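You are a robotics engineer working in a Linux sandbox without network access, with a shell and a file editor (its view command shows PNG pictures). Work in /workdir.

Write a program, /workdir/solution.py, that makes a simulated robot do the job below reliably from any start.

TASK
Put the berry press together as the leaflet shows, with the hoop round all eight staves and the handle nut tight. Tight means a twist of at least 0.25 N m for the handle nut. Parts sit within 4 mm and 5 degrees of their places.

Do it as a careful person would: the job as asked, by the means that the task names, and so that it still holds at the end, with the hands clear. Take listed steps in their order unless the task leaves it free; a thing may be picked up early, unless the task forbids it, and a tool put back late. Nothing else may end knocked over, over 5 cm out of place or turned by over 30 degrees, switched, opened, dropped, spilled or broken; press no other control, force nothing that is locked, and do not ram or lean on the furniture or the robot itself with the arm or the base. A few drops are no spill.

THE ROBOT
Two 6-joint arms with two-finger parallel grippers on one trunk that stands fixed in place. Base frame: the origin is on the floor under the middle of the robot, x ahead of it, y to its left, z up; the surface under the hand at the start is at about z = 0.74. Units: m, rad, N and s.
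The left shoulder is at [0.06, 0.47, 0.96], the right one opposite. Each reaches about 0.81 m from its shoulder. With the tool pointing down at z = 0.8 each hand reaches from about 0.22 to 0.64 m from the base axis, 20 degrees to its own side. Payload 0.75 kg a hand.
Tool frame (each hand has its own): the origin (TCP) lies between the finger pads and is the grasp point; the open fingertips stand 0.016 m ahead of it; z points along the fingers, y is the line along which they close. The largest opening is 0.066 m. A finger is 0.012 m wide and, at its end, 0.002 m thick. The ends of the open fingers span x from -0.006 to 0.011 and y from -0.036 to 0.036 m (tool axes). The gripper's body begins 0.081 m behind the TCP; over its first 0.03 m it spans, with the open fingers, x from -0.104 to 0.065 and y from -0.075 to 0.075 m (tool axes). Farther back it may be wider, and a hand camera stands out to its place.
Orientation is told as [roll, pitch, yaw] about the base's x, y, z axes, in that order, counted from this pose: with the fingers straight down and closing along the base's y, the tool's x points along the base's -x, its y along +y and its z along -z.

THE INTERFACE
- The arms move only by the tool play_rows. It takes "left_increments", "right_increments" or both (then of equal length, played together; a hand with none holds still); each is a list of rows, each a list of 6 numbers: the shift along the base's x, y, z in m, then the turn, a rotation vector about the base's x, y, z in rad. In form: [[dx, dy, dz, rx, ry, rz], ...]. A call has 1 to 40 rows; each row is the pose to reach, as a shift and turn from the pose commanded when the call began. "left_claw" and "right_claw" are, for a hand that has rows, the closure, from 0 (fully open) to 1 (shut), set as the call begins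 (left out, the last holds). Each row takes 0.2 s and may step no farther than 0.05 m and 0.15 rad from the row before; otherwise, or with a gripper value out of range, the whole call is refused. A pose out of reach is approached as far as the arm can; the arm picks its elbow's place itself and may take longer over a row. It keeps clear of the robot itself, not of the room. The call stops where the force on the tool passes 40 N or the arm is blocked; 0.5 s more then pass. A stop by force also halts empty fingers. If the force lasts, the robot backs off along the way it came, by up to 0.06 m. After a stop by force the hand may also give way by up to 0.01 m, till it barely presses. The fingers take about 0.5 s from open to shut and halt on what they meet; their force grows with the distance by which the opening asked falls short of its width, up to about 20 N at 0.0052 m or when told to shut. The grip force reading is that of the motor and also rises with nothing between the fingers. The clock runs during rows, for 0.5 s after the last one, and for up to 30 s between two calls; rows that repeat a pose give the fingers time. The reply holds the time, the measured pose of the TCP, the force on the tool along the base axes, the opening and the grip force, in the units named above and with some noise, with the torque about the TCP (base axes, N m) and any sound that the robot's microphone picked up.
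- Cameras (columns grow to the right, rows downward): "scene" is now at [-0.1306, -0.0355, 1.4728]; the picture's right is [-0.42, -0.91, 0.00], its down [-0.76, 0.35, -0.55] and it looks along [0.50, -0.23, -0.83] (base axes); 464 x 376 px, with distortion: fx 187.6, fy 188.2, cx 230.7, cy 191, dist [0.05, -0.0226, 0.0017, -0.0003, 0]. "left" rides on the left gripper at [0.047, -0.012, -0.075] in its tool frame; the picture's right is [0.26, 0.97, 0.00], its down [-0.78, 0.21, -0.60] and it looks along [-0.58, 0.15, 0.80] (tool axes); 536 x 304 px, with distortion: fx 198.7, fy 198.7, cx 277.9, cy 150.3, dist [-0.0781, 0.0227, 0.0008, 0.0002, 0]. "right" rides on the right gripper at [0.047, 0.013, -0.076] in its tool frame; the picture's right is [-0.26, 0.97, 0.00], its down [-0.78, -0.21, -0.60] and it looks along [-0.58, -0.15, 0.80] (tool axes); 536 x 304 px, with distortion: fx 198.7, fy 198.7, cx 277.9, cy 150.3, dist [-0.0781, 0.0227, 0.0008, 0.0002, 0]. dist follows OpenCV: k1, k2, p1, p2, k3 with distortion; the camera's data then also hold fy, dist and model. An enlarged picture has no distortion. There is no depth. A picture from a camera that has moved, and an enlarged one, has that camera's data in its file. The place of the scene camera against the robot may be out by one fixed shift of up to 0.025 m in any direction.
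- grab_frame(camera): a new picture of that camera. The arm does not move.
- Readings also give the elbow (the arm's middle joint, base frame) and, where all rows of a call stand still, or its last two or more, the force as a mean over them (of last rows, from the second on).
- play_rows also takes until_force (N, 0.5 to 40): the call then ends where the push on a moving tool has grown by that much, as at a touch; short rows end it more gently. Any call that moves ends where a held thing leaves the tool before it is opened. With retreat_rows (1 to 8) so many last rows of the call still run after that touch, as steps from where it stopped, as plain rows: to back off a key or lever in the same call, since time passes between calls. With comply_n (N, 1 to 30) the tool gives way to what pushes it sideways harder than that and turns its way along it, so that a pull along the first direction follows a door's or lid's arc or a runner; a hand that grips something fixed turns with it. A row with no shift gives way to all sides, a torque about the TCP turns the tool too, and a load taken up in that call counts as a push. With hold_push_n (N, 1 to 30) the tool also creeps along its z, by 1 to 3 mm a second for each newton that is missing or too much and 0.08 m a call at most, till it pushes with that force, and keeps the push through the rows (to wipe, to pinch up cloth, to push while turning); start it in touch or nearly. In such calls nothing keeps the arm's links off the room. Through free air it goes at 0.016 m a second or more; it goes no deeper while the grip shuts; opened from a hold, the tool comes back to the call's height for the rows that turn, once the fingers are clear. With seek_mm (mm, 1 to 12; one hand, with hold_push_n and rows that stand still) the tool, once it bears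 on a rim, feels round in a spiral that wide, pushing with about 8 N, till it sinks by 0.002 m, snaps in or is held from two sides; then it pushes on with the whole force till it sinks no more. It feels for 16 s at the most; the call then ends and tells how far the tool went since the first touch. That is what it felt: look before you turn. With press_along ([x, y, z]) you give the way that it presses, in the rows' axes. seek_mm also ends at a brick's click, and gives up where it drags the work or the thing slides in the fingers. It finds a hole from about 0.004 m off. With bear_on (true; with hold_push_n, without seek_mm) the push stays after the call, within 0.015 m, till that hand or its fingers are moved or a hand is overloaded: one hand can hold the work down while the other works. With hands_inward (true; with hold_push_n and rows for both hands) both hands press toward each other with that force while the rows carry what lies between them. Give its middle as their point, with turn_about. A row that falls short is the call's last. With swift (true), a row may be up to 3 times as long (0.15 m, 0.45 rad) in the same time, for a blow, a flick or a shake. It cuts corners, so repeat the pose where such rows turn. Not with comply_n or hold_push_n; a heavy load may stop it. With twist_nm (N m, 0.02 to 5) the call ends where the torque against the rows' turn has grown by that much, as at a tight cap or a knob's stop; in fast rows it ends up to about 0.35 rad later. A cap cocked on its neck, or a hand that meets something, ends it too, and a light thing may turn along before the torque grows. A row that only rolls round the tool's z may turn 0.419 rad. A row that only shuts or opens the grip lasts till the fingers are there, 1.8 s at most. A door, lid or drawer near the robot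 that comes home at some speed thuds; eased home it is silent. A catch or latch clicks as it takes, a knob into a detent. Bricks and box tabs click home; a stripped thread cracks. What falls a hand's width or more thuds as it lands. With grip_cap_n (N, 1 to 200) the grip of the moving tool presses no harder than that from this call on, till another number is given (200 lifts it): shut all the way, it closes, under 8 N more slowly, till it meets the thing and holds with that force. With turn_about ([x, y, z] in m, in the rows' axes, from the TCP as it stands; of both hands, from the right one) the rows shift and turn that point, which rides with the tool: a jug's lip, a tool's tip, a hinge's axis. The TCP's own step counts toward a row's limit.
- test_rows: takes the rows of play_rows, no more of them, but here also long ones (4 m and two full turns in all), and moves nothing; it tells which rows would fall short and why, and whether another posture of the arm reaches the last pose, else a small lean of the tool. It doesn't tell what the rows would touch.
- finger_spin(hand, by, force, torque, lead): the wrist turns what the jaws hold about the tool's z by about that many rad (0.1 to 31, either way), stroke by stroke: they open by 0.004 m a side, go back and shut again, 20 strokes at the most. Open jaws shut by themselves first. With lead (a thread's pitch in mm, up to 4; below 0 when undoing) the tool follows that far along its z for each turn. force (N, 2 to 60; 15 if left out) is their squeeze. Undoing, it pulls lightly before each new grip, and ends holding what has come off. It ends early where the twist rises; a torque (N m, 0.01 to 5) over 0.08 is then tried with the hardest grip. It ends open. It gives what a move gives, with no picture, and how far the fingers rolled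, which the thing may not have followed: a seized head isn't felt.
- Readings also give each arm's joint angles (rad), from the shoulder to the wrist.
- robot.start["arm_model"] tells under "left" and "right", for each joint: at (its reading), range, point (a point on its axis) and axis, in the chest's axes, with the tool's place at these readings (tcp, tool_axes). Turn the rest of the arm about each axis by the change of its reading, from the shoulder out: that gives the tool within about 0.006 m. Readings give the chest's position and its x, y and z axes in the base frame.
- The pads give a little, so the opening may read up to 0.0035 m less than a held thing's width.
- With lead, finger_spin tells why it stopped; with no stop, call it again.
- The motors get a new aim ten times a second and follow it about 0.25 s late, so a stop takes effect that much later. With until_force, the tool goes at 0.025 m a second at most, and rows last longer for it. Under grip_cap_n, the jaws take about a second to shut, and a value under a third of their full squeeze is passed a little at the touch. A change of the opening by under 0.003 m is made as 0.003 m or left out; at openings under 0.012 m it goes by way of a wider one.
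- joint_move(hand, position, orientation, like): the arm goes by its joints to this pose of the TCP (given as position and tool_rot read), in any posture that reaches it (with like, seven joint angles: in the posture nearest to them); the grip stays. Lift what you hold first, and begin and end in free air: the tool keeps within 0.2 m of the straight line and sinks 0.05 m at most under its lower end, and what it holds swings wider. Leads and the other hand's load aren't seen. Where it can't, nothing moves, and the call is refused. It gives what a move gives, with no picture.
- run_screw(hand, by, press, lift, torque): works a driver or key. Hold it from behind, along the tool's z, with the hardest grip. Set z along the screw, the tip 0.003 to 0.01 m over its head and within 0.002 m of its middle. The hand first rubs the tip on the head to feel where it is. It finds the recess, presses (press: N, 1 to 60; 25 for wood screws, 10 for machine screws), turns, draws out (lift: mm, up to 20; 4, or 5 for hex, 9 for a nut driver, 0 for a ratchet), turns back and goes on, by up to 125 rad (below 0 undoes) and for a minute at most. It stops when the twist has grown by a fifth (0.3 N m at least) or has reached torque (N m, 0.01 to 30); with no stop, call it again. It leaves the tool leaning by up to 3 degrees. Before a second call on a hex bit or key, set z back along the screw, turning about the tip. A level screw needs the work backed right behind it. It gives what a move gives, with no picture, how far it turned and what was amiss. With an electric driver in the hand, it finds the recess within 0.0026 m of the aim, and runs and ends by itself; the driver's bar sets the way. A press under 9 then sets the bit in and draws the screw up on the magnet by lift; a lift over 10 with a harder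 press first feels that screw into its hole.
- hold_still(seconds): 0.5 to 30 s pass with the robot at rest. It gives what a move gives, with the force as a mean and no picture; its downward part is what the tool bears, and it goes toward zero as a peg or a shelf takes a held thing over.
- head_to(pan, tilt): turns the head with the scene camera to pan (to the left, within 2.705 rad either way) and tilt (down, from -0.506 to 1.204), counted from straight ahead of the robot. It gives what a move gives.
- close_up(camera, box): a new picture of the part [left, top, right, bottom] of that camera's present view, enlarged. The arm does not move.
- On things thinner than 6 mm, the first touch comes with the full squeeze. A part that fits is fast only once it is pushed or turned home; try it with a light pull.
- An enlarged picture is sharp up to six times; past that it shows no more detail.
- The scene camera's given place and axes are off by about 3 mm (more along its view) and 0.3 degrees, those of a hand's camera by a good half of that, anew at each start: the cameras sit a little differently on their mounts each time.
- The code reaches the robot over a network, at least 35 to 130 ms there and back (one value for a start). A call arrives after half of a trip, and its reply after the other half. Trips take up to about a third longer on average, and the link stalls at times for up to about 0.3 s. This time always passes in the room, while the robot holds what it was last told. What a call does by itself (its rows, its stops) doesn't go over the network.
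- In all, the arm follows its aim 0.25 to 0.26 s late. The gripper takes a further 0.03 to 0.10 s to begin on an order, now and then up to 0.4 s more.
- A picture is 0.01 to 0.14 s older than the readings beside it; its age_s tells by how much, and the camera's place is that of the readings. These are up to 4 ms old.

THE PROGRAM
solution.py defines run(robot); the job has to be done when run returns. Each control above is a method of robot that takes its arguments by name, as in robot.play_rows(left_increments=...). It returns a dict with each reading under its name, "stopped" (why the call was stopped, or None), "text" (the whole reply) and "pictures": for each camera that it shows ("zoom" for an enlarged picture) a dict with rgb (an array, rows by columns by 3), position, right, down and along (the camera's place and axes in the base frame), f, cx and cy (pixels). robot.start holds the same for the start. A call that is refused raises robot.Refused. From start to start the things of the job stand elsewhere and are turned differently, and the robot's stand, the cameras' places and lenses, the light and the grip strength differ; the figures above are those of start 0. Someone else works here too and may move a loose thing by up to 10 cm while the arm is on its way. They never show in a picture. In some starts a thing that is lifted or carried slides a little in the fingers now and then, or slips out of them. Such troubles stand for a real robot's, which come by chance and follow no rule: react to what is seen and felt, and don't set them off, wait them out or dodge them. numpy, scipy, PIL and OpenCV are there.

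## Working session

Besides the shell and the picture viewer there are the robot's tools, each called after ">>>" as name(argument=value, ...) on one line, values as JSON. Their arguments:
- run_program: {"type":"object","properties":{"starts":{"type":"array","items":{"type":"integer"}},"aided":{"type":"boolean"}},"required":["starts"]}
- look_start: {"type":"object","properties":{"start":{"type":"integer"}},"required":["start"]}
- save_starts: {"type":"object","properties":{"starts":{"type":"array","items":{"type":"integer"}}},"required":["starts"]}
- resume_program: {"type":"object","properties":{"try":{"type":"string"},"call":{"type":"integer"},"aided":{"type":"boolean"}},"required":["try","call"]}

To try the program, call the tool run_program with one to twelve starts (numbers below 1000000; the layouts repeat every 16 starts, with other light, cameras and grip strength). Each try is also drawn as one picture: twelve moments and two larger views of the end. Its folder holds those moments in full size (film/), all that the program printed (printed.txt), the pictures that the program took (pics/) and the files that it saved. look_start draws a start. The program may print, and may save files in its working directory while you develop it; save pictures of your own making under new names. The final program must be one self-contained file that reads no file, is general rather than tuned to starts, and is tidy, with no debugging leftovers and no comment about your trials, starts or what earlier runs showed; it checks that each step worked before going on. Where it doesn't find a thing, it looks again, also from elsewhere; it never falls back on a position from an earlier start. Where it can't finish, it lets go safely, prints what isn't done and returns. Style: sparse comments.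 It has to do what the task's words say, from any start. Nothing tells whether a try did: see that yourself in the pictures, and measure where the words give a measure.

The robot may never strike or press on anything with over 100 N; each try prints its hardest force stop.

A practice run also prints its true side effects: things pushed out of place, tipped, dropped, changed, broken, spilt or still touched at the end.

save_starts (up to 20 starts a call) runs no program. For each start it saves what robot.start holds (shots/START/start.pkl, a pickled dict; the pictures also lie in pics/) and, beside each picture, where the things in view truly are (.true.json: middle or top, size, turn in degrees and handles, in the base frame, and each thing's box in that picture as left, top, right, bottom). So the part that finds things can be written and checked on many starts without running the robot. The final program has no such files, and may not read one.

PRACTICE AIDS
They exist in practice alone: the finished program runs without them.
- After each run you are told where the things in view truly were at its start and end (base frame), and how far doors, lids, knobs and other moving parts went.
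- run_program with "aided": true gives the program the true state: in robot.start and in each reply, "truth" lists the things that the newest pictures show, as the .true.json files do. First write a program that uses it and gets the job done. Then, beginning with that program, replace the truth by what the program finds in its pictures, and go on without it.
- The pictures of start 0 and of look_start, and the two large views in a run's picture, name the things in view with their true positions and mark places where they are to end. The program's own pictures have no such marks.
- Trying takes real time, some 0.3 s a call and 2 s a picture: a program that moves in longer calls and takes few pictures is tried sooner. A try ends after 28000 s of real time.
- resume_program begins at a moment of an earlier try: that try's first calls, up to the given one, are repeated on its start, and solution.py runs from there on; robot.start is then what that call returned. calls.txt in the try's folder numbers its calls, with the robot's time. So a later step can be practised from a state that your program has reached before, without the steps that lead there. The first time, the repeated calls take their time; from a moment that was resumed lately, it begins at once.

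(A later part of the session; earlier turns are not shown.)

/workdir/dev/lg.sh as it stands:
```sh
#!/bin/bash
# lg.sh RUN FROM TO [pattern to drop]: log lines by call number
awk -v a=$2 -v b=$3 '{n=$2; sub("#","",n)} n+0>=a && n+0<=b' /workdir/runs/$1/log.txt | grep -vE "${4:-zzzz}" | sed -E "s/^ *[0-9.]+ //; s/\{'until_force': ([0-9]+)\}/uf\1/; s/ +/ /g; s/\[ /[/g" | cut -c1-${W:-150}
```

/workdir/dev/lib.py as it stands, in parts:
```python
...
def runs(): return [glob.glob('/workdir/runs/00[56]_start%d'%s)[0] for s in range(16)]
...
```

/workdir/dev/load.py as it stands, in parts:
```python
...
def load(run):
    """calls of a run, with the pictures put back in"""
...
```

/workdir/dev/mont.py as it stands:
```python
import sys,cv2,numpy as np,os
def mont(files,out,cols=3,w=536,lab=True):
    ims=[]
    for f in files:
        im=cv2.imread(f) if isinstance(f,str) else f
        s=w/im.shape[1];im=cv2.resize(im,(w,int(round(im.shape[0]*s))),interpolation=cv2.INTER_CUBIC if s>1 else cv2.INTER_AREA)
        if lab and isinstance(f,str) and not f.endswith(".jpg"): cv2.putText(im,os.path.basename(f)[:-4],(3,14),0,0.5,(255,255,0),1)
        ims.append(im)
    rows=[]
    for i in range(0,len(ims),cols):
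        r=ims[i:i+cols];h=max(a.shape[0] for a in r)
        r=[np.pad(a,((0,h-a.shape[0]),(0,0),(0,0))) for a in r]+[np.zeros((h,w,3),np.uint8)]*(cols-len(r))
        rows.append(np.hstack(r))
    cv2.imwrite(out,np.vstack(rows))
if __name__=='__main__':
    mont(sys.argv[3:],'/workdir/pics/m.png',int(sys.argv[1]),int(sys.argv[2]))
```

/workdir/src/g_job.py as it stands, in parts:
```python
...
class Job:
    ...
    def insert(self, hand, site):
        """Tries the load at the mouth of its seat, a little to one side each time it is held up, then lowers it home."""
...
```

View /workdir/pics/m.png

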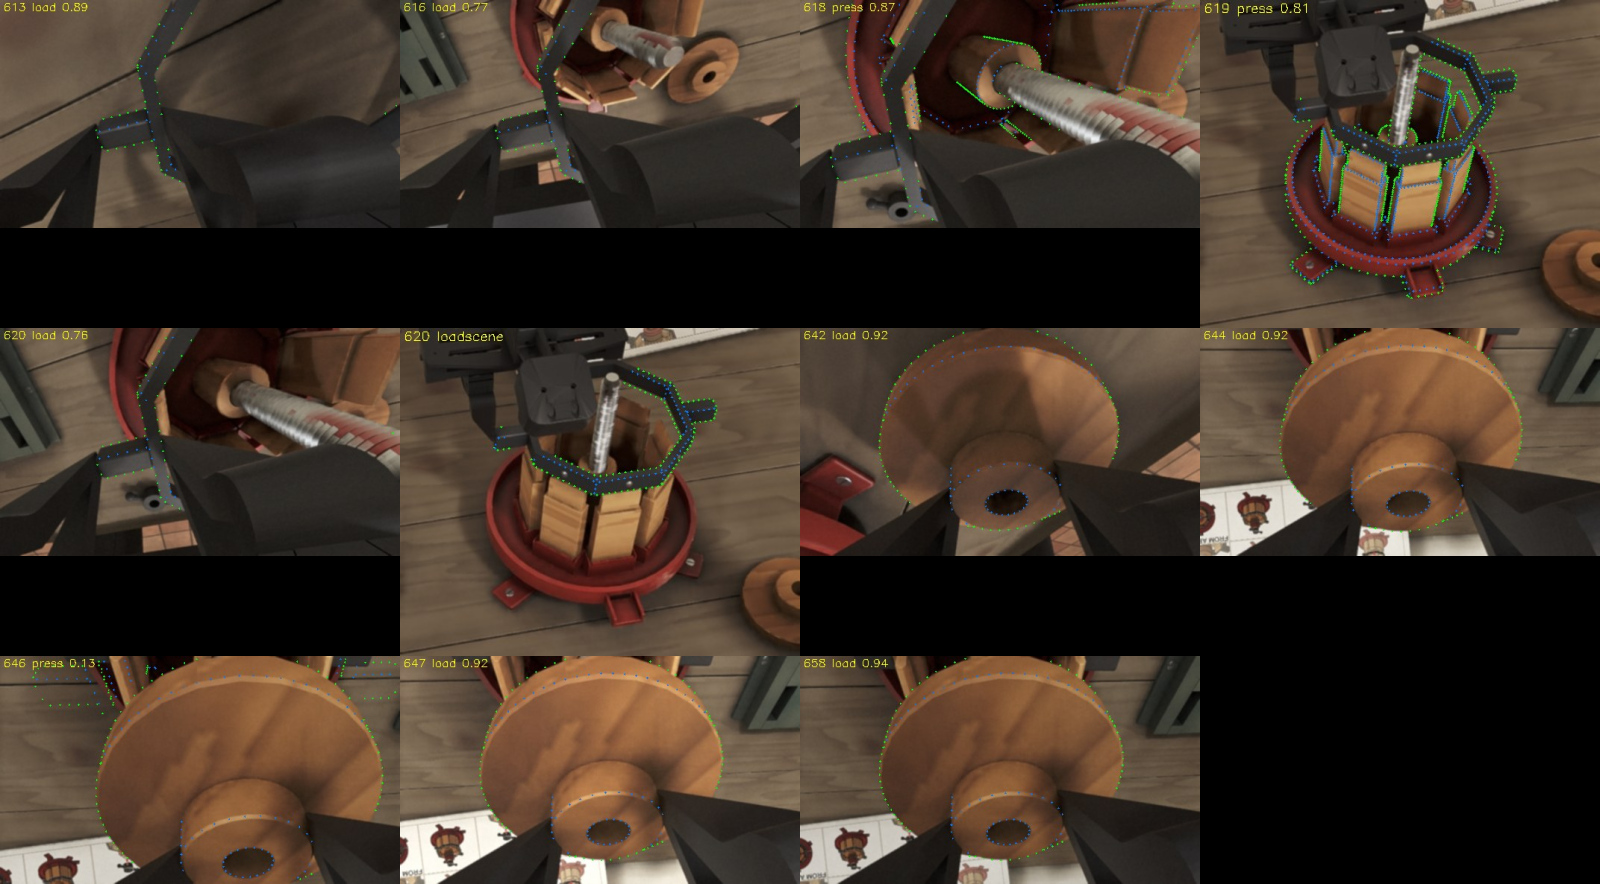

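```bash
cd /workdir && p(){ echo "== $1"; W=140 dev/lg.sh 021_start$1 $2 $3 "refit|FREE"; }; p 5 235 243; p 5 496 501; p 0 365 371; p 8 1067 1072; p 3 596 601; p 3 421 426; p 3 743 775; p 8 826 843
```

```text
== 5
#235 play r 1 err [-1.3 1.4 0.6] [0.5 0.2 -0.1] q 1.18 0.42 F [-12.3 -9.1 2.8] gap 48.8 
#236 play r 1 err [1. -1.2 -0.9] [-0.1 -0.2 0. ] q 1.17 0.43 F [-12.6 -9.7 1.9] gap 48.8 
#237 play r 1 err [1.3 0.1 1.9] [0. 0.3 -0.1] q 1.16 0.44 F [-11.5 -9.8 2. ] gap 48.8 
#238 play r 1 err [1.7 -0.7 -0.6] [0.2 -0.1 -0.3] q 1.17 0.42 F [6.3 4.8 0.9] gap 48.8 
#239 play r 1 err [0.2 -0.9 -2.1] [-0.3 -0. 0.1] q 1.17 0.43 F [4.9 3.8 -2.2] gap 48.8 
#241 play r 5 uf8 err [-11. -12. 12.8] [-0.3 0.1 -0.2] q 1.16 0.43 F [8.9 6.9 -3.3] gap 48.8 STOP
#242 play r 5 uf8 err [-10.2 -11.5 11.2] [-0.3 0.1 -0.2] q 1.15 0.43 F [8.5 7.1 -0.7] gap 48.8 STOP
#243 play r 1 err [-2. -2.2 1.1] [-0.2 0.1 -0.2] q 1.15 0.43 F [-12.4 -9.6 1.5] gap 48.8 
#243 feel left 18.3 [-9.3 -10.6 11.8]
#243 TROUBLE the fingers met something on their way
== 5
#496 play r 1 err [-1.2 -0.6 -2.2] [-0.2 0.1 0.1] q 1.01 1.56 F [2.2 4. 4.4] gap 21.8 
#497 play r 1 err [-0.6 0.6 1.4] [-0. 0.1 0.1] q 1.00 1.57 F [-7.5 -8.8 -0.1] gap 21.8 
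#499 play r 6 uf8 err [1.4 1.9 19.3] [-0.3 0.6 0. ] q 1.02 1.56 F [-6.4 -7.9 -3.1] gap 21.8 STOP
#500 play r 4 uf8 err [1. -0.1 15.9] [-0.7 0.5 0. ] q 1.03 1.55 F [-5.8 -8.5 -2. ] gap 21.8 STOP
#501 play r 1 err [0.9 0.2 2.7] [0.1 -0.1 0.1] q 1.04 1.53 F [5.3 6.1 2.2] gap 21.8 
#501 feel left 14.8 [2.2 2.8 14.4]
#501 TROUBLE the fingers met something on their way
== 0
#366 play r 4 err [1.1 0.9 5.9] [0.4 -0.4 -0.1] q 1.19 0.98 F [-7.5 -8.7 1.9] gap 22.0 
#367 play r 1 err [-0.2 1.2 1.2] [0.4 0. 0.2] q 1.19 0.97 F [-3. -3.8 1.6] gap 22.0 
#369 play r 6 uf8 err [0.6 -9.7 15.7] [-0.5 -0. 0.3] q 1.18 0.97 F [5.2 7.8 -2.3] gap 22.0 STOP
#370 play r 4 uf8 err [-2.5 -6.6 13.9] [-0.3 0.3 0.4] q 1.18 0.97 F [-0.4 0.3 -1.8] gap 22.0 STOP
#371 play r 1 err [0.7 -0.7 3.1] [0.1 -0.1 0.3] q 1.18 0.96 F [-8.1 -10.1 0.6] gap 22.0 
#371 feel left 15.0 [-0.1 -5.1 14.2]
#371 TROUBLE the fingers met something on their way
== 8
#1067 play r 1 err [-0.7 0.1 -1.4] [-0.2 -0.1 0. ] q 1.66 0.79 F [2.2 2.5 1.8] gap 50.4 
#1069 play r 5 uf8 err [-3. -5.3 13. ] [-0.7 0.3 0.2] q 1.66 0.78 F [5.1 6.8 -4.2] gap 50.4 STOP
#1070 play r 3 uf8 err [-2.4 -4.3 8.7] [-0.6 0.2 0.4] q 1.65 0.77 F [2.9 2.9 -4.6] gap 50.4 STOP
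#1071 play r 2 uf8 err [-1.4 -1.7 6. ] [-0.2 0.2 0.1] q 1.65 0.76 F [3.2 5.7 -3.8] gap 50.4 STOP
#1072 play r 1 err [-0.4 1.1 3. ] [0.3 0. -0.1] q 1.65 0.75 F [-5.3 -7.5 3.9] gap 50.4 
#1072 feel left 5.5 [-0.4 0.5 5.7]
#1072 TROUBLE the fingers met something on their way
== 3
#596 play r 4 err [2. -1.5 -1.4] [-0.3 -0.5 -0.1] q 1.14 0.74 F [-5.5 -13.8 2.9] gap 65.8 
#597 play r 1 err [-0.2 0.7 0.6] [0.1 0.4 -0.3] q 1.13 0.75 F [-6.6 -13.3 1.2] gap 65.8 
#599 play r 6 uf8 err [-6.6 -6. 18. ] [0.2 0.4 0.3] q 1.13 0.74 F [3.6 8.6 -2.7] gap 65.8 STOP
#600 play r 5 uf8 err [-4.2 -5.6 16. ] [0.1 0.3 -0.1] q 1.12 0.75 F [3.4 8.5 -2.1] gap 65.8 STOP
#601 play r 1 err [-2.3 -1.5 2.4] [-0. 0.3 0. ] q 1.12 0.75 F [-5.5 -15. 2.7] gap 65.8 
#601 feel left 17.1 [-6.3 -4.8 15.3]
#601 TROUBLE the fingers met something on their way
== 3
#422 play l 4 err [0.1 -1.4 0.7] [-0.1 0. -0.3] q 0.86 0.78 F [-1.9 -0.6 1.6] gap 49.0 
#424 play l 5 uf8 err [-10.5 7.6 12.9] [-0. 0.2 0.4] q 0.86 0.76 F [17.4 -12.8 -2.9] gap 49.0 STOP
#425 play l 4 uf8 err [-10. 7.3 9.2] [-0. 0.2 0.4] q 0.86 0.76 F [13.2 -10. -1.4] gap 49.0 STOP
#426 play l 1 err [-2.5 0.1 4. ] [-0.2 0. 0. ] q 0.81 0.79 F [-17. 12. 1.3] gap 49.0 
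#426 feel left 15.1 [-6.7 3.1 13.2]
#426 TROUBLE the fingers met something on their way
== 3
#743 press(scene) sup 0.75 seen 1237 [0.3 -0.2 0.5] [0. -0. -0.]
#743 NUT sup 0.93 [([0.445, -0.35, 0.948], 111.0, 0)]
#743 gap 1.28 yaw 112
#743 TWIST
#744 play r 17 err [-0.3 -0.8 -4.4] [0.4 1.5 -0. ] q 1.51 1.49 F [-10.4 -4.2 -3.5] gap 50.4 
#745 play r 4 err [-0.3 -0.4 0.6] [-0.2 0.1 0.1] q 1.61 1.37 F [1.7 -0.9 4.1] gap 50.4 
#746 press sup 0.78 seen 832 [0.5 0.2 0.1] [0.1 -0.1 -0.1]
#747 play r 5 uf8 err [1.8 -2. 1.2] [-0. -0.3 -0.1] q 1.67 1.28 F [2.2 1.1 4.1] gap 50.4 
#747 feel left 1.1 [1.8 -2. 1.2]
#748 play r 1 err [-1.3 0.2 -1.2] [0.1 0.2 -0.2] q 1.68 1.28 F [3.3 0.7 3.3] gap 50.4 
#749 play r 1 err [-1.4 0.4 -0.2] [0. 0.3 -0.2] q 1.67 1.29 F [-9.8 -3.6 -3.3] gap 50.4 
#750 play r 1 err [2.3 0.7 0. ] [0.1 -0.5 0.5] q 1.67 1.27 F [-0.9 -0.5 0.2] gap 50.4 
#751 play r 1 err [1. 0.5 0.1] [0.1 -0.1 0.2] q 1.67 1.28 F [5.6 2.1 0.8] gap 50.4 
#752 play r 1 err [-0.1 -0.1 -0.4] [0. 0.1 -0.2] q 1.67 1.28 F [9.7 2.4 0.4] gap 50.4 
#753 play r 3 err [0.4 -0.2 -0.1] [-0.1 -0.1 -0.1] q 1.67 1.28 F [7.1 1.8 0. ] gap 33.9 
#754 play r 20 {'twist_nm': 0.5} err [0.8 0.2 0.6] [-1. 1.1 -0.1] q 1.63 1.32 F [-5.6 -2.2 -0.6] M 0.17 gap 34.2 
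#755 play r 20 {'twist_nm': 0.5} err [0.4 -0.5 0.5] [-1. 1.5 0. ] q 1.66 1.31 F [11.8 2.2 -0.5] M 0.11 gap 33.9 
#756 play r 4 {'twist_nm': 0.5} err [0. -0.5 0.4] [-0.1 0. 0.2] q 1.69 1.27 F [6. 1. -0.3] M 0.13 gap 33.9 
#757 play r 3 err [-1.3 1.8 0.2] [-0.2 0.2 -0.1] q 1.69 1.28 F [8.7 1.5 -0.8] gap 42.0 
#758 play r 6 err [0.1 0.3 -4. ] [-0.1 0.4 -0.2] q 1.54 1.46 F [-0.5 -0.9 -6.4] gap 42.0 
#758 tight False
#759 play r 23 err [1.9 -0.5 8.9] [0.4 2.2 -0.1] q 1.58 1.93 F [7.5 0.2 5.6] gap 42.0 
#760 press(scene) sup 0.76 seen 1238 [0.3 -0.2 0.5] [0. -0. -0.]
#760 NUT sup 0.87 [([0.445, -0.35, 0.947], -152.0, 0)]
#760 gap -0.11 yaw 27
#760 TWIST
#761 play r 9 err [-2. 1. -7.4] [-0.4 1. 0.3] q 1.24 1.75 F [-12.8 -4.7 -3.1] gap 50.1 
#762 play r 3 err [1. -1.6 -0.4] [0.1 -0. -0.1] q 1.37 1.63 F [13.9 4.5 1.5] gap 50.1 
#763 press sup 0.82 seen 892 [0.2 -0.7 0.1] [-0. -0.2 0.1]
#764 play r 1 err [-0.2 0.6 -0.2] [-0.1 -0. -0.2] q 1.38 1.63 F [13.1 3.5 1.1] gap 50.1 
#765 play r 5 uf8 err [-0.5 -0.8 0.1] [-0.2 0.1 0.2] q 1.46 1.55 F [11.6 4.1 1.3] gap 50.1 
#765 feel left -0.1 [-0.5 -0.8 0.1]
#766 play r 3 err [-0.3 0.1 -0.3] [0.1 -0.2 0.1] q 1.47 1.54 F [14.5 5. 0.8] gap 33.9 
#767 play r 20 {'twist_nm': 0.5} err [1.2 1.5 0.5] [-1.8 1.3 0.1] q 1.71 1.25 F [16.6 2.9 0.7] M 0.11 gap 34.2 
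#768 play r 10 {'twist_nm': 0.5} err [1.6 0.5 0.8] [-1. -0.2 0.4] q 1.87 1.01 F [19.9 4.2 0. ] M 0.31 gap 34.2 
#769 play r 3 err [-4.3 -1.4 1.6] [-0.1 0.7 -0.3] q 1.88 1.03 F [9.8 1.9 0.3] gap 42.0 
#770 play r 7 err [-0.5 -1.7 -1.8] [-0. 0.1 -0.6] q 1.78 1.21 F [-0.5 0.7 -5.9] gap 42.0 
#770 tight False
#771 play r 23 err [1. 1.7 6.5] [0.2 2.3 0.1] q 1.60 1.93 F [-0.5 1. -6.3] gap 42.0 
#772 press(scene) sup 0.76 seen 1238 [0.3 -0.2 0.5] [0. -0. 0.]
#772 NUT sup 0.92 [([0.445, -0.35, 0.946], 29.0, 0)]
#772 gap -1.05 yaw 28
#772 TWIST
#773 play r 9 err [-3.3 -1.5 -7.1] [-0.1 0.6 0.2] q 1.27 1.73 F [-12.1 -3.8 -3.9] gap 50.1 
#774 play r 3 err [2.3 1. 0.3] [-0.1 0.1 0.2] q 1.36 1.64 F [14.4 5.4 1. ] gap 50.1 
#775 press sup 0.82 seen 897 [0.1 -0.6 0.1] [-0. -0.1 0.2]
== 8
#826 load sup 0.85 seen 187 [0.1 0.1 -0.1] [-0. 0.1 -0.1] truth [0.5 0.4 0.3]
#827 play r 9 err [-0.6 -3.1 0.1] [0.3 -0.2 0.2] q 1.49 1.29 F [1.2 0.6 -0.2] gap 33.6 
#828 press sup 0.83 seen 535 [0.4 0.2 -0.1] [0. 0. -0.2]
#829 press(scene) sup 0.78 seen 1022 [0.2 0.1 -0.2] [0.1 -0. -0.1]
#830 load sup 0.81 seen 480 [-0. 0.1 -0.1] [-0.1 -0.1 0.1] truth [1.3 0.7 0.4]
#831 play r 1 err [-1. -2.8 -0.5] [-0.3 0.4 -0.3] q 1.49 1.29 F [-2.6 -3.2 -1.6] gap 33.6 
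#832 play r 1 err [-0.4 1.4 -1.5] [0. -0.2 -0. ] q 1.49 1.27 F [-3.7 -3.1 -2.7] gap 33.6 
#833 play r 1 err [-0.9 0.9 -1.5] [-0.1 -0. 0.3] q 1.49 1.27 F [-0.5 1.8 -5.5] gap 33.6 
#834 play r 1 err [0.9 -1.3 -1.6] [-0.1 -0. -0.1] q 1.48 1.28 F [2.9 2.1 -5.7] gap 33.6 
#835 play r 1 err [-2. -1.4 -1.3] [-0. 0.8 -0.3] q 1.48 1.29 F [1.7 0.2 -9.2] gap 33.6 
#836 play r 3 err [0.6 -1.8 2.4] [0. -0.2 -0.3] q 1.50 1.25 F [1.3 0.4 0.2] gap 33.6 
#837 play r 1 err [0.6 0.6 0.9] [0.1 -0.5 0.3] q 1.50 1.25 F [-0.6 -1. -0.3] gap 33.6 
#838 play r 1 err [-2.4 -0.7 -2.8] [-0.4 0.6 0.1] q 1.50 1.26 F [-9.4 -7.2 -4.2] gap 33.6 
#839 play r 1 err [-1.1 0.8 -3.2] [0. 0.2 0.1] q 1.50 1.25 F [1.9 2.1 -7.2] gap 33.6 
#840 play r 1 err [-0.6 -1.6 -2.6] [-0.2 0.5 -0.2] q 1.50 1.26 F [-0.5 0.5 -10. ] gap 33.6 
#841 play r 1 err [0.1 -0.7 -0.8] [-0.1 0.1 0. ] q 1.50 1.25 F [0.3 -0.8 -10.3] gap 33.6 
#842 play r 3 err [-0.1 0.1 0.3] [-0.1 -0.1 0.1] q 1.50 1.25 F [-0.5 0.1 0.3] gap 41.6 
#843 play r 6 err [3.4 2.2 5.5] [0.5 -0.7 0. ] q 1.37 1.43 F [0.6 -0.7 -5.2] gap 41.6 
#843 placed truth [0.6 4.4 0. ]
#843 PICK pressing disc right at [352.4 -352.9 754. ] rest 0 w 44 tilt 24 skew 0 cost 0.6 to [454.6 -131. 846. ] None real 1609
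```

```bash
cd /workdir && p(){ echo "== $1"; W=150 dev/lg.sh 021_start$1 $2 $3 "refit|FREE|press"; }; p 3 776 800; p 8 1120 1175 | grep -vE "play r [1-9] err" ; sed -n 300,303p runs/021_start3/calls.txt | cut -c1-300; ls runs/021_start3 | grep -v "^v0\|^ck\|^v[1-9]"; ls runs/007_start8 runs/009_start8 | head -30
```

```text
== 3
#776 play r 1 err [1. -0.5 -0.3] [0. -0.2 -0.4] q 1.38 1.62 F [13.4 5.2 2.2] gap 50.1 
#777 play r 5 uf8 err [0.3 -0.7 0.4] [-0.1 -0. 0.1] q 1.46 1.54 F [13.5 3.9 0.2] gap 50.1 
#777 feel left 0.3 [0.3 -0.7 0.4]
#778 play r 3 err [-0.2 0.3 -0.1] [0.1 -0. -0. ] q 1.46 1.54 F [7.4 2.8 0.1] gap 33.9 
#779 ! play_rows stopped in row 14 (right hand): the torque grew by the amount asked; the commanded pose is now the measured one
#779 play r 20 {'twist_nm': 0.5} err [-0.5 2.2 1. ] [-1.5 0.7 42.7] q 1.58 1.41 F [-6.3 -0.1 0.1] M -0.29 gap 35.8 STOP
#780 ! play_rows stopped in row 3 (right hand): the torque grew by the amount asked; the commanded pose is now the measured one
#780 play r 17 {'twist_nm': 0.5} err [-0. 1.2 1.1] [-1. 0.2 97.8] q 1.61 1.38 F [-6.3 -0.9 0.2] M -0.29 gap 35.6 STOP
#781 ! play_rows stopped in row 4 (right hand): the torque grew by the amount asked; the commanded pose is now the measured one
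#781 play r 16 {'twist_nm': 0.5} err [-0.4 1.6 0.9] [-0.9 0.2 91.4] q 1.63 1.35 F [-7.7 -1.4 0.3] M -0.32 gap 35.6 STOP
#782 ! play_rows stopped in row 3 (right hand): the torque grew by the amount asked; the commanded pose is now the measured one
#782 play r 15 {'twist_nm': 0.5} err [-0.1 1.6 0.9] [-0.7 -0.1 86.1] q 1.65 1.32 F [-6.6 -1. -0.1] M -0.31 gap 35.6 STOP
#783 ! play_rows stopped in row 4 (right hand): the torque grew by the amount asked; the commanded pose is now the measured one
#783 play r 14 {'twist_nm': 0.5} err [0.3 2.2 1.3] [-0.6 -0.1 81.8] q 1.66 1.31 F [-5.9 -0.6 0.4] M -0.34 gap 35.8 STOP
#784 ! play_rows stopped in row 3 (right hand): the torque grew by the amount asked; the commanded pose is now the measured one
#784 play r 13 {'twist_nm': 0.5} err [0.4 2.3 1.4] [-0.6 -0.2 78. ] q 1.68 1.29 F [-5.9 -0.9 0.8] M -0.35 gap 35.8 STOP
#785 ! play_rows stopped in row 3 (right hand): the torque grew by the amount asked; the commanded pose is now the measured one
#785 play r 12 {'twist_nm': 0.5} err [0.7 2. 1.4] [-0.7 -0.3 74.7] q 1.69 1.27 F [-5.5 -0.3 0.3] M -0.38 gap 35.8 STOP
#786 ! play_rows stopped in row 3 (right hand): the torque grew by the amount asked; the commanded pose is now the measured one
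#786 play r 11 {'twist_nm': 0.5} err [0.5 1.6 1.3] [-0.7 -0.2 70.2] q 1.71 1.25 F [-6.1 -1.1 0. ] M -0.33 gap 35.8 STOP
#787 ! play_rows stopped in row 3 (right hand): the torque grew by the amount asked; the commanded pose is now the measured one
#787 play r 10 {'twist_nm': 0.5} err [0.8 2.2 1.7] [-1. -0.3 65.3] q 1.73 1.23 F [-6.4 -0.3 -1. ] M -0.30 gap 35.8 STOP
#788 ! play_rows stopped in row 3 (right hand): the torque grew by the amount asked; the commanded pose is now the measured one
#788 play r 9 {'twist_nm': 0.5} err [0.9 1.5 1.8] [-1.1 -0. 63. ] q 1.73 1.22 F [-6.5 -1. 0. ] M -0.28 gap 35.8 STOP
#789 ! play_rows stopped in row 3 (right hand): the torque grew by the amount asked; the commanded pose is now the measured one
#789 play r 8 {'twist_nm': 0.5} err [1.1 1.3 1.9] [-1.7 -0.1 58.7] q 1.75 1.19 F [-7.2 -1.2 -0.1] M -0.24 gap 35.8 STOP
#790 ! play_rows stopped in row 3 (right hand): the torque grew by the amount asked; the commanded pose is now the measured one
#790 play r 7 {'twist_nm': 0.5} err [1.2 1.1 2.6] [-1.9 -0.3 54.2] q 1.76 1.17 F [-7. -0.7 1.1] M -0.22 gap 35.8 STOP
#791 ! play_rows stopped in row 3 (right hand): the torque grew by the amount asked; the commanded pose is now the measured one
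#791 play r 6 {'twist_nm': 0.5} err [1.1 0.3 3.9] [-2.1 0. 49.3] q 1.77 1.16 F [-8.5 -2.1 -1.6] M -0.29 gap 35.8 STOP
#792 ! play_rows stopped in row 3 (right hand): the torque grew by the amount asked; the commanded pose is now the measured one
#792 play r 5 {'twist_nm': 0.5} err [1.3 0.6 4.3] [-2.2 -0.6 44.3] q 1.79 1.13 F [-6.3 -0.5 -2.8] M -0.17 gap 35.8 STOP
#793 ! play_rows stopped in row 3 (right hand): the torque grew by the amount asked; the commanded pose is now the measured one
#793 play r 4 {'twist_nm': 0.5} err [1.4 0.5 4.5] [-2.5 -0.6 42.9] q 1.80 1.12 F [-7.3 -0.9 -3.8] M -0.21 gap 35.8 STOP
#794 ! play_rows stopped in row 3 (right hand): the torque grew by the amount asked; the commanded pose is now the measured one
#794 play r 3 {'twist_nm': 0.5} err [1.3 0.2 4.7] [-2.8 -0.5 41.2] q 1.80 1.12 F [-6.9 -0.1 -4. ] M -0.32 gap 35.8 STOP
#795 ! play_rows stopped in row 3 (right hand): the torque grew by the amount asked; the commanded pose is now the measured one
#795 play r 2 {'twist_nm': 0.5} err [1.2 0.2 5. ] [-3. -0.8 38.8] q 1.81 1.11 F [-6.2 -1.3 -3.7] M -0.25 gap 36.1 STOP
#796 ! play_rows stopped in row 3 (right hand): the torque grew by the amount asked; the commanded pose is now the measured one
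#796 play r 1 {'twist_nm': 0.5} err [1.4 0.4 5.1] [-3.6 -0.4 35.7] q 1.81 1.10 F [-4.4 -0.5 -2.4] M -0.26 gap 36.1 STOP
#797 play r 3 err [-0.2 -0.1 0. ] [-0. 0. 0.] q 1.81 1.10 F [-3.3 -0.8 -1.1] gap 42.0 
#798 play r 6 err [0.7 -0.1 -3.4] [-0.2 0.2 0.6] q 1.70 1.28 F [-0.4 0.9 -6.1] gap 42.0 
#798 tight False
#799 play r 18 err [1.6 2.6 7.3] [1.2 1.9 0.4] q 1.59 1.93 F [-0.3 1.1 -5.6] gap 42.0 
#800 NUT sup 0.93 [([0.445, -0.35, 0.945], -60.0, 0)]
#800 gap -1.44 yaw 121
#800 TWIST
== 8
#1120 NUT sup 0.89 [([0.445, -0.15, 0.958], 0.0, 0)]
#1120 gap 10.60 yaw 0
#1120 CRANK 1728
#1121 play r 13 err [-2.4 -0.8 -8.8] [-0.5 0.5 -0. ] q 1.05 1.45 F [-10.9 -11.2 -3.7] gap 0.0 
#1123 play r 5 uf8 err [1. -1.2 -1. ] [0.2 -0.2 -0.1] q 1.17 1.31 F [0.5 2.3 4.4] gap 0.0 
#1123 feel left -1.0 [1. -1.2 -1. ]
#1124 play r 26 err [3.9 -7. 1.9] [-0.4 -0.1 -0.6] q 1.35 1.25 F [-8.2 -10.2 -2.7] gap 0.0 
#1125 play r 26 err [2.9 1.3 1.5] [0.4 -0.1 -0.4] q 1.49 1.19 F [-6. -9.3 -1.4] gap 0.0 
#1126 play r 26 err [-1.7 3.9 -1.4] [0.3 -0.1 0.6] q 1.53 1.16 F [11.2 6.1 1.8] gap 0.0 
#1127 play r 25 err [-5. 4.4 -0.9] [0.2 0.6 0.3] q 1.39 1.22 F [11.1 9.2 1.3] gap 0.0 
#1128 play r 25 err [-4.7 8.3 -0.6] [0.3 0.2 0.7] q 1.16 1.30 F [10. 12.3 1.9] gap 0.0 
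#1129 play r 25 err [41.4 -34.4 8.4] [0.2 -3.8 -4.6] q 1.25 1.22 F [36.4 14.5 1.7] gap 0.0 
#1129 TROUBLE the right arm fell short
#1133 play r 14 err [5.8 -5.1 10.9] [0.1 -1.1 -0.7] q 1.59 1.89 F [6.1 -0.4 5.6] gap 5.9 
#1149 NUT sup 0.90 [([0.445, -0.15, 0.95], -23.0, 0)]
#1149 gap 2.76 yaw 158
#1149 CRANK 316
#1150 play r 12 err [0.9 0. -6.6] [-0.5 0.6 -0.1] q 1.40 1.31 F [-1.9 -2. 0.6] gap 0.0 
#1152 play r 5 uf8 err [-1.7 -1.3 3. ] [0.3 -0.2 0. ] q 1.53 1.17 F [1.3 0. 4.1] gap 0.0 
#1152 feel left 3.1 [-1.7 -1.3 3. ]
#1153 play r 18 err [-5. 5.2 -2.2] [0.3 0.3 0.2] q 1.11 1.32 F [-5.3 -1.6 0.3] gap 0.0 
#1154 play r 17 err [3.4 -3.6 1.6] [-0.2 -0.5 -0.5] q 1.54 1.16 F [-3.8 -2.5 -0.5] gap 0.0 
#1156 play r 12 err [4.2 3.9 10.5] [-0.1 -1.3 0. ] q 1.61 1.88 F [6.1 0.9 5.7] gap 0.0 
#1157 NUT sup 0.94 [([0.445, -0.15, 0.948], 33.0, 0)]
#1157 gap 1.06 yaw 33
#1157 TWIST
#1158 play r 16 err [-0.6 -1. -6.7] [0. 1.5 -0.6] q 1.23 1.82 F [-9.7 -2.6 -6. ] gap 49.7 
#1159 play r 15 err [0. -2.1 -2.9] [0.2 1.7 0.1] q 0.88 1.77 F [-11.9 -10. -4.9] gap 49.7 
#1163 play r 5 uf8 err [-2.5 -0.4 3.4] [0.3 -0.1 0. ] q 1.13 1.53 F [0.8 1.4 4.3] gap 49.7 
#1163 feel left 3.4 [-2.5 -0.4 3.4]
#1170 play r 20 {'twist_nm': 0.5} err [0.3 1.7 0.1] [-1.8 0.3 0.6] q 1.02 1.60 F [-7.3 -6.9 -0.4] M 0.16 gap 33.9 
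#1171 play r 20 {'twist_nm': 0.5} err [1.3 0.5 0.2] [-0.7 0.3 -0. ] q 1.04 1.59 F [16.6 14. 1.1] M 0.14 gap 33.9 
#1172 play r 16 {'twist_nm': 0.5} err [0.3 -0.5 -0.4] [-0.6 0.6 -0.3] q 1.09 1.55 F [17.9 15. 1.1] M 0.13 gap 33.9 
#1174 tight False
#1175 play r 19 err [0.3 3.1 9.4] [0.6 2.2 -0.1] q 1.58 1.94 F [5.7 1.6 5. ] gap 42.0 
300 430.0 s play_rows
301 430.8 s play_rows
302 431.7 s play_rows
303 432.7 s play_rows
calls.txt
film
film.png
log.txt
pics
printed.txt
solution.py
views.pkl
runs/007_start8:
calls.txt
film
film.png
log.pkl
pics
printed.txt
solution.py

runs/009_start8:
calls.txt
film
film.png
log.pkl
pics
printed.txt
solution.py
```

```bash
cd /workdir && for s in 11 8 5 4 0 3; do echo == $s; grep "load sup" runs/021_start$s/log.txt | awk '{n=$2; sub("#","",n); if (n+0<1100) print}' | sed -E 's/^ *[0-9.]+ //; s/ +/ /g; s/\[ /[/g' | python3 -c "
import sys,re
import numpy as np
last=0
for l in sys.stdin:
    v=[np.array(x.split(),float) for x in re.findall(r'\[([^\]]*)\]',l)]
    if np.abs(v[0]).max()>2.5 or np.abs(v[1]).max()>2.5 or float(l.split()[3])<.6: print(l.strip())
" | head -12; done
```

```text
== 11
#152 load sup 0.76 seen 88 [6.4 -3.3 -4.7] [0.4 2.6 -1.8] truth [-9.1 6.1 5.8]
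#201 load sup 0.83 seen 63 [8.1 0.3 -8.3] [-0.2 7.7 -0. ] truth [-10.3 7.1 6.2]
#247 load sup 0.75 seen 84 [3.2 -0.8 -4.3] [-0.2 2.8 -0.6] truth [-8.6 6. 4.8]
#370 load sup 0.89 seen 55 [3.3 -0.9 -0.2] [0.4 -0.1 0.1] truth [-1. -0. 0.6]
#450 load sup 0.86 seen 36 [-8.7 -0.8 -7.3] [-0. -6.8 0.6] truth [0.4 7.3 6.9]
#499 load sup 0.86 seen 32 [-7.6 -0.3 -7.5] [-0.3 -6.7 0.4] truth [1.9 8.9 5.4]
#562 load sup 0.92 seen 90 [-1.5 -0.6 -5.5] [-0.1 -4.4 0.1] truth [-0.2 1. -2.3]
== 8
#417 load sup 0.79 seen 98 [-6.1 -1.1 0.8] [0.9 -5.5 -0.4] truth [1.7 1.6 1.8]
#428 load sup 0.85 seen 65 [19.4 3.3 -15.7] [-0.8 15.2 2. ] truth [-6.6 -3.6 5. ]
== 5
#389 load sup 0.84 seen 83 [-11.4 -2.7 1.1] [2.1 -8. 0.7] truth [2.3 -6.5 1.9]
#413 load sup 0.88 seen 79 [-4.7 0.1 1. ] [0. -3.4 0.4] truth [0.2 -3.1 2.4]
#859 load sup 0.89 seen 151 [-2.5 -0.1 0.2] [0.2 -6.3 0.1] truth [-0.7 0.1 0.2]
#891 load sup 0.93 seen 156 [2.5 -0.4 -1.2] [0.8 5.4 -0. ] truth [-0.3 -0.7 0.5]
#917 load sup 0.95 seen 136 [-3.2 0.1 0.1] [0.2 -8.6 0.2] truth [-0.3 0.2 0.2]
== 4
#91 load sup 0.82 seen 51 [6.8 -0. -4.6] [0. 10.6 0. ] truth [-1.9 -1.1 -1.6]
#236 load sup 0.91 seen 29 [-6.4 0.2 2.7] [-0.1 -4.9 0.1] truth [1.3 -3.1 1.5]
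== 0
#443 load sup 0.80 seen 23 [-0.6 -0.4 -2.9] [0.1 1.4 -0.2] truth [1.6 0.6 -1. ]
== 3
#165 load sup 0.93 seen 67 [3.7 0.3 1.4] [-0.1 2.4 -0.3] truth [-0.4 -0.2 -0.5]
#590 load sup 0.56 seen 60 [-0.2 0.1 -0.1] [0. 0. 0.] truth [-0.1 -0.3 -0.8]
```

```bash
cd /workdir && p(){ echo "== $1"; W=150 dev/lg.sh 021_start$1 $2 $3 "refit|FREE|play"; }; p 8 118 175; p 5 355 395; p 8 408 430;  p 11 443 462; python3 dev/mont.py 4 400 runs/021_start11/v014[8]*.jpg runs/021_start11/v015[24]*.jpg runs/021_start11/v0450*.jpg $(ls runs/021_start8/v01[23]*.jpg | head -4) $(ls runs/021_start5/v03[56]*.jpg | tail -4)
```

```text
== 8
#120 load sup 0.85 seen 84 [0.3 -0.1 0.2] [-0. 0. 0.3] truth [-1.9 -2.6 -0.1]
#122 load sup 0.86 seen 84 [0.3 -0.2 0.1] [0.2 0.1 0. ] truth [1.5 -0.9 -0. ]
#124 press sup 0.90 seen 76 [0.1 0.3 -0.5] [0.1 -0. 0. ]
#125 load sup 0.85 seen 84 [-0.3 0. 0.2] [0.1 0. -0. ] truth [1.5 -0.5 -0. ]
#132 feel left 5.9 [-1.5 1.5 5.8]
#134 load sup 0.83 seen 87 [-0.3 -0.3 0.7] [-0. -0.1 -0.3] truth [0.8 -0.1 -0.2]
#142 feel left 7.8 [-0.3 0.4 8. ]
#144 load sup 0.83 seen 88 [-0.1 0.1 0.6] [-0.1 -0.1 -0.1] truth [0.4 -0.1 -0.7]
#151 feel left 9.4 [-1.7 2.4 9.4]
#153 load sup 0.83 seen 87 [-0. -0.2 0.4] [0.1 -0. -0.1] truth [1. -0.1 -1.3]
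#160 feel left 17.0 [-0.7 0.6 17.1]
#162 press sup 0.96 seen 88 [-0.8 -0.2 -0.2] [0.1 0. -0.1]
#163 load sup 0.83 seen 88 [-0.1 -0. 0.4] [0.1 -0. -0.1] truth [0.5 0.5 -1.4]
#171 feel left 7.6 [1.2 2.1 7.4]
#173 load sup 0.84 seen 88 [-0.1 0.3 0.4] [-0. -0. 0.2] truth [1.4 0.1 -1.8]
== 5
#357 load sup 0.93 seen 133 [-0.1 -0.5 0.1] [-0.1 -0.1 -0.2] truth [0.3 2.1 0.2]
#360 load sup 0.88 seen 116 [0. -0. -0.2] [-0.3 0. -0.3] truth [-0.2 -0.3 -0.4]
#362 press sup 0.86 seen 424 [-0.1 0.7 0.1] [0.1 0.1 0.3]
#363 load sup 0.66 seen 109 [-0. 0.1 -0.1] [-0.1 -0. 0.1] truth [-0.8 -0.6 -0.5]
#371 feel left 10.3 [2.4 -0.2 10.3]
#373 load sup 0.75 seen 71 [0.4 -0.6 -0.6] [0.3 0.2 -0.4] truth [0.4 -1.5 -0.5]
#377 feel left 10.5 [1.4 0. 10.5]
#379 load sup 0.69 seen 90 [0.5 -1. -0.6] [0.5 0.3 -0.4] truth [0.4 -1.6 -0.9]
#387 feel left 10.4 [0.2 -1.8 10.4]
#389 load sup 0.84 seen 83 [-11.4 -2.7 1.1] [2.1 -8. 0.7] truth [2.3 -6.5 1.9]
== 8
#415 load sup 0.92 seen 110 [-0.3 0.3 0.9] [-0.1 -0.2 -0.1] truth [-1.4 0.2 -0.8]
#417 load sup 0.79 seen 98 [-6.1 -1.1 0.8] [0.9 -5.5 -0.4] truth [1.7 1.6 1.8]
#419 load sup 0.78 seen 102 [0.3 0.1 -0.5] [-0. 0.2 -0.1] truth [1.8 1.7 2.2]
#421 press sup 0.89 seen 287 [-0.6 -0.8 -0.1] [-0. 0. -0.1]
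#422 load sup 0.79 seen 93 [0.1 0.1 -0.6] [-0. 0.2 -0.1] truth [1. 1.5 2.8]
#426 feel left 12.7 [-0.1 -0.5 12.7]
#428 load sup 0.85 seen 65 [19.4 3.3 -15.7] [-0.8 15.2 2. ] truth [-6.6 -3.6 5. ]
== 11
#445 load sup 0.92 seen 49 [1.2 -1. 0.3] [0.4 0.1 0.3] truth [-0.5 -0.1 0.1]
#447 load sup 0.82 seen 43 [-1.1 0.1 -0.1] [-0.2 -0. -0.1] truth [-0.5 1.1 5.7]
#449 press sup 0.82 seen 374 [-0.2 -0.3 1.3] [0. -0.1 -0.3]
#450 load sup 0.86 seen 36 [-8.7 -0.8 -7.3] [-0. -6.8 0.6] truth [0.4 7.3 6.9]
#457 feel left 16.4 [0.4 -0.9 16.3]
#459 load sup 0.86 seen 36 [-0.1 -0.2 0. ] [-0. 0. 0.1] truth [0.3 5.3 5.9]
```

View /workdir/pics/m.png

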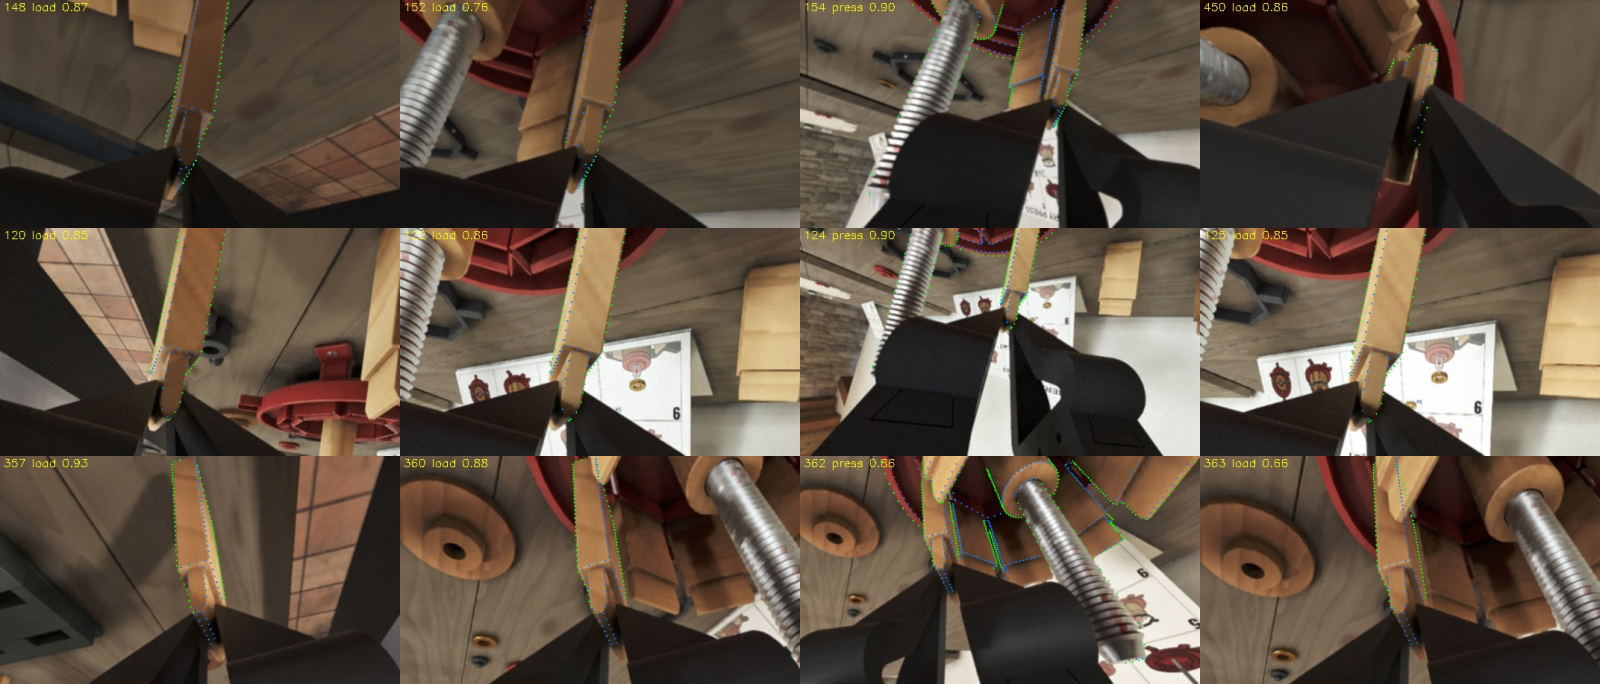

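```bash
cd /workdir
export OMP_NUM_THREADS=1 OPENBLAS_NUM_THREADS=1; cat dev/load.py; sed -n 1,60p dev/e5.py; python3 - <<'EOF'
import sys; sys.path.insert(0,'/workdir/dev')
from lib import *
L=load('/workdir/runs/009_start8'); print(len(L)); print({k:(v if k not in('pictures','truth','text') else '') for k,v in L[20].items()})
EOF
```

```text
import pickle,glob,cv2,numpy as np,json,os
def load(run):
    """calls of a run, with the pictures put back in"""
    L=pickle.load(open(run+'/log.pkl','rb'))
    files=[f for f in sorted(glob.glob(run+'/pics/*.png'),key=lambda f:int(os.path.basename(f).split('_')[0])) if not os.path.basename(f).startswith('000')]
    i=0
    for d in L:
        for c,p in d['pictures'].items():
            while True:
                j=json.load(open(files[i][:-4]+'.json'))
                if files[i].endswith(c+'.png') and abs(j['f']-p['f'])<1e-3 and np.allclose(j['position'],p['position'],atol=2e-4): break
                i+=1
            p['rgb']=cv2.imread(files[i])[...,::-1].copy();p['file']=files[i];i+=1
    return L
def run(robot):
    x=X(robot);h='right'
    x.go('left',[0.30,0.47,1.15],R0)
    for n,(p,R) in enumerate((([0.42,-0.25,1.0],R0),([0.52,-0.12,1.0],Rz(0.6)@Ry(-0.6)@R0@Rz(0.8)))):
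        x.go(h,p,R,hold=2);q0=ik(h,np.array(p),R)
        for j in range(6):
            a=[.004,.005,.007,.008,.008,.008][j]
            for k in [1,2,3,4,5,4,3,2,1,0,-1,-2,-3,-4,-5,-4,-3,-2,-1,0]:
                q=q0.copy();q[j]+=a*k;x.go(h,*fk(h,q));x.log[-1]['tag']=(n,j,k)
        x.call('hold_still',seconds=5,tag='still')
    x.go(h,[0.3,-0.2,1.0],R0,claw=1)
    x.go('left',[0.30,0.47,1.15],R0)
    x.go(h,[0.30,-0.62,0.9],R0);x.go(h,[0.30,-0.62,0.78],R0)
    for k in ({'until_force':5},{'until_force':12},{}):
        r=x.go(h,[0.30,-0.62,0.735],R0,v=0.005,**k)
        print([l for l in r['text'].split('\n') if not l.startswith(('left','chest','head','right_j','right_el'))])
        for d in(0,0.01,0.01):
            r=x.call('play_rows',right_increments=[[0,0,d,0,0,0]]*2);print(d,r['right_position'],r['right_contact_force'])
        x.cmd[h]=x.pose(h);x.go(h,[0.30,-0.62,0.78],R0)
    x.save()
264
{'stopped': None, 'text': '', 'clock': 19.6, 'left_position': [0.2979, 0.4683, 1.1538], 'left_tool_rot': [-0.018, 0.009, -0.002], 'left_contact_force': [-0.6, -0.1, -2.0], 'left_torque': [0.07, -0.09, 0.1], 'left_finger_gap': 0.0661, 'left_gripper_force': 0.1, 'left_joint angles': [-0.007, -0.347, 0.0, 1.609, 0.019, 1.89, -0.003], 'left_elbow': [0.0138, 0.4701, 1.262], 'right_position': [0.4202, -0.2553, 1.0016], 'right_tool_rot': [0.01, 0.011, -0.009], 'right_contact_force': [1.4, -1.0, -0.6], 'right_torque': [0.11, -0.03, 0.03], 'right_finger_gap': 0.0661, 'right_gripper_force': 0.1, 'right_joint angles': [0.531, 0.216, 0.0, 1.485, 0.016, 1.445, 0.536], 'right_elbow': [0.1661, -0.4079, 1.2401], "right joints allow a turn about the tool's z of": [2.443, -3.491], 'chest position': [-0.0, 0.0001, 0.96], 'chest axes': [[1.0, 0.0, 0.0], [0.0, 1.0, 0.0], [0.0, 0.0, 1.0]], 'head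 pan, tilt': [-0.07, 0.885], 'pictures': '', 'name': 'play_rows', 'tag': (0, 0, -1), 'args': {'right_increments': [[-0.0008713436309913947, 0.0014452530848952927, 0.0, 9.084180726497252e-18, 6.144021297457629e-19, 0.003999999999999998]]}, 'real': 0.8336548805236816, 'cmd': {'left': (array([0.3 , 0.47, 1.15]), array([[-1.,  0.,  0.],
       [ 0.,  1.,  0.],
       [ 0.,  0., -1.]])), 'right': (array([ 0.42, -0.25,  1.  ]), array([[-1.,  0., -0.],
       [ 0.,  1., -0.],
       [ 0., -0., -1.]]))}}
```

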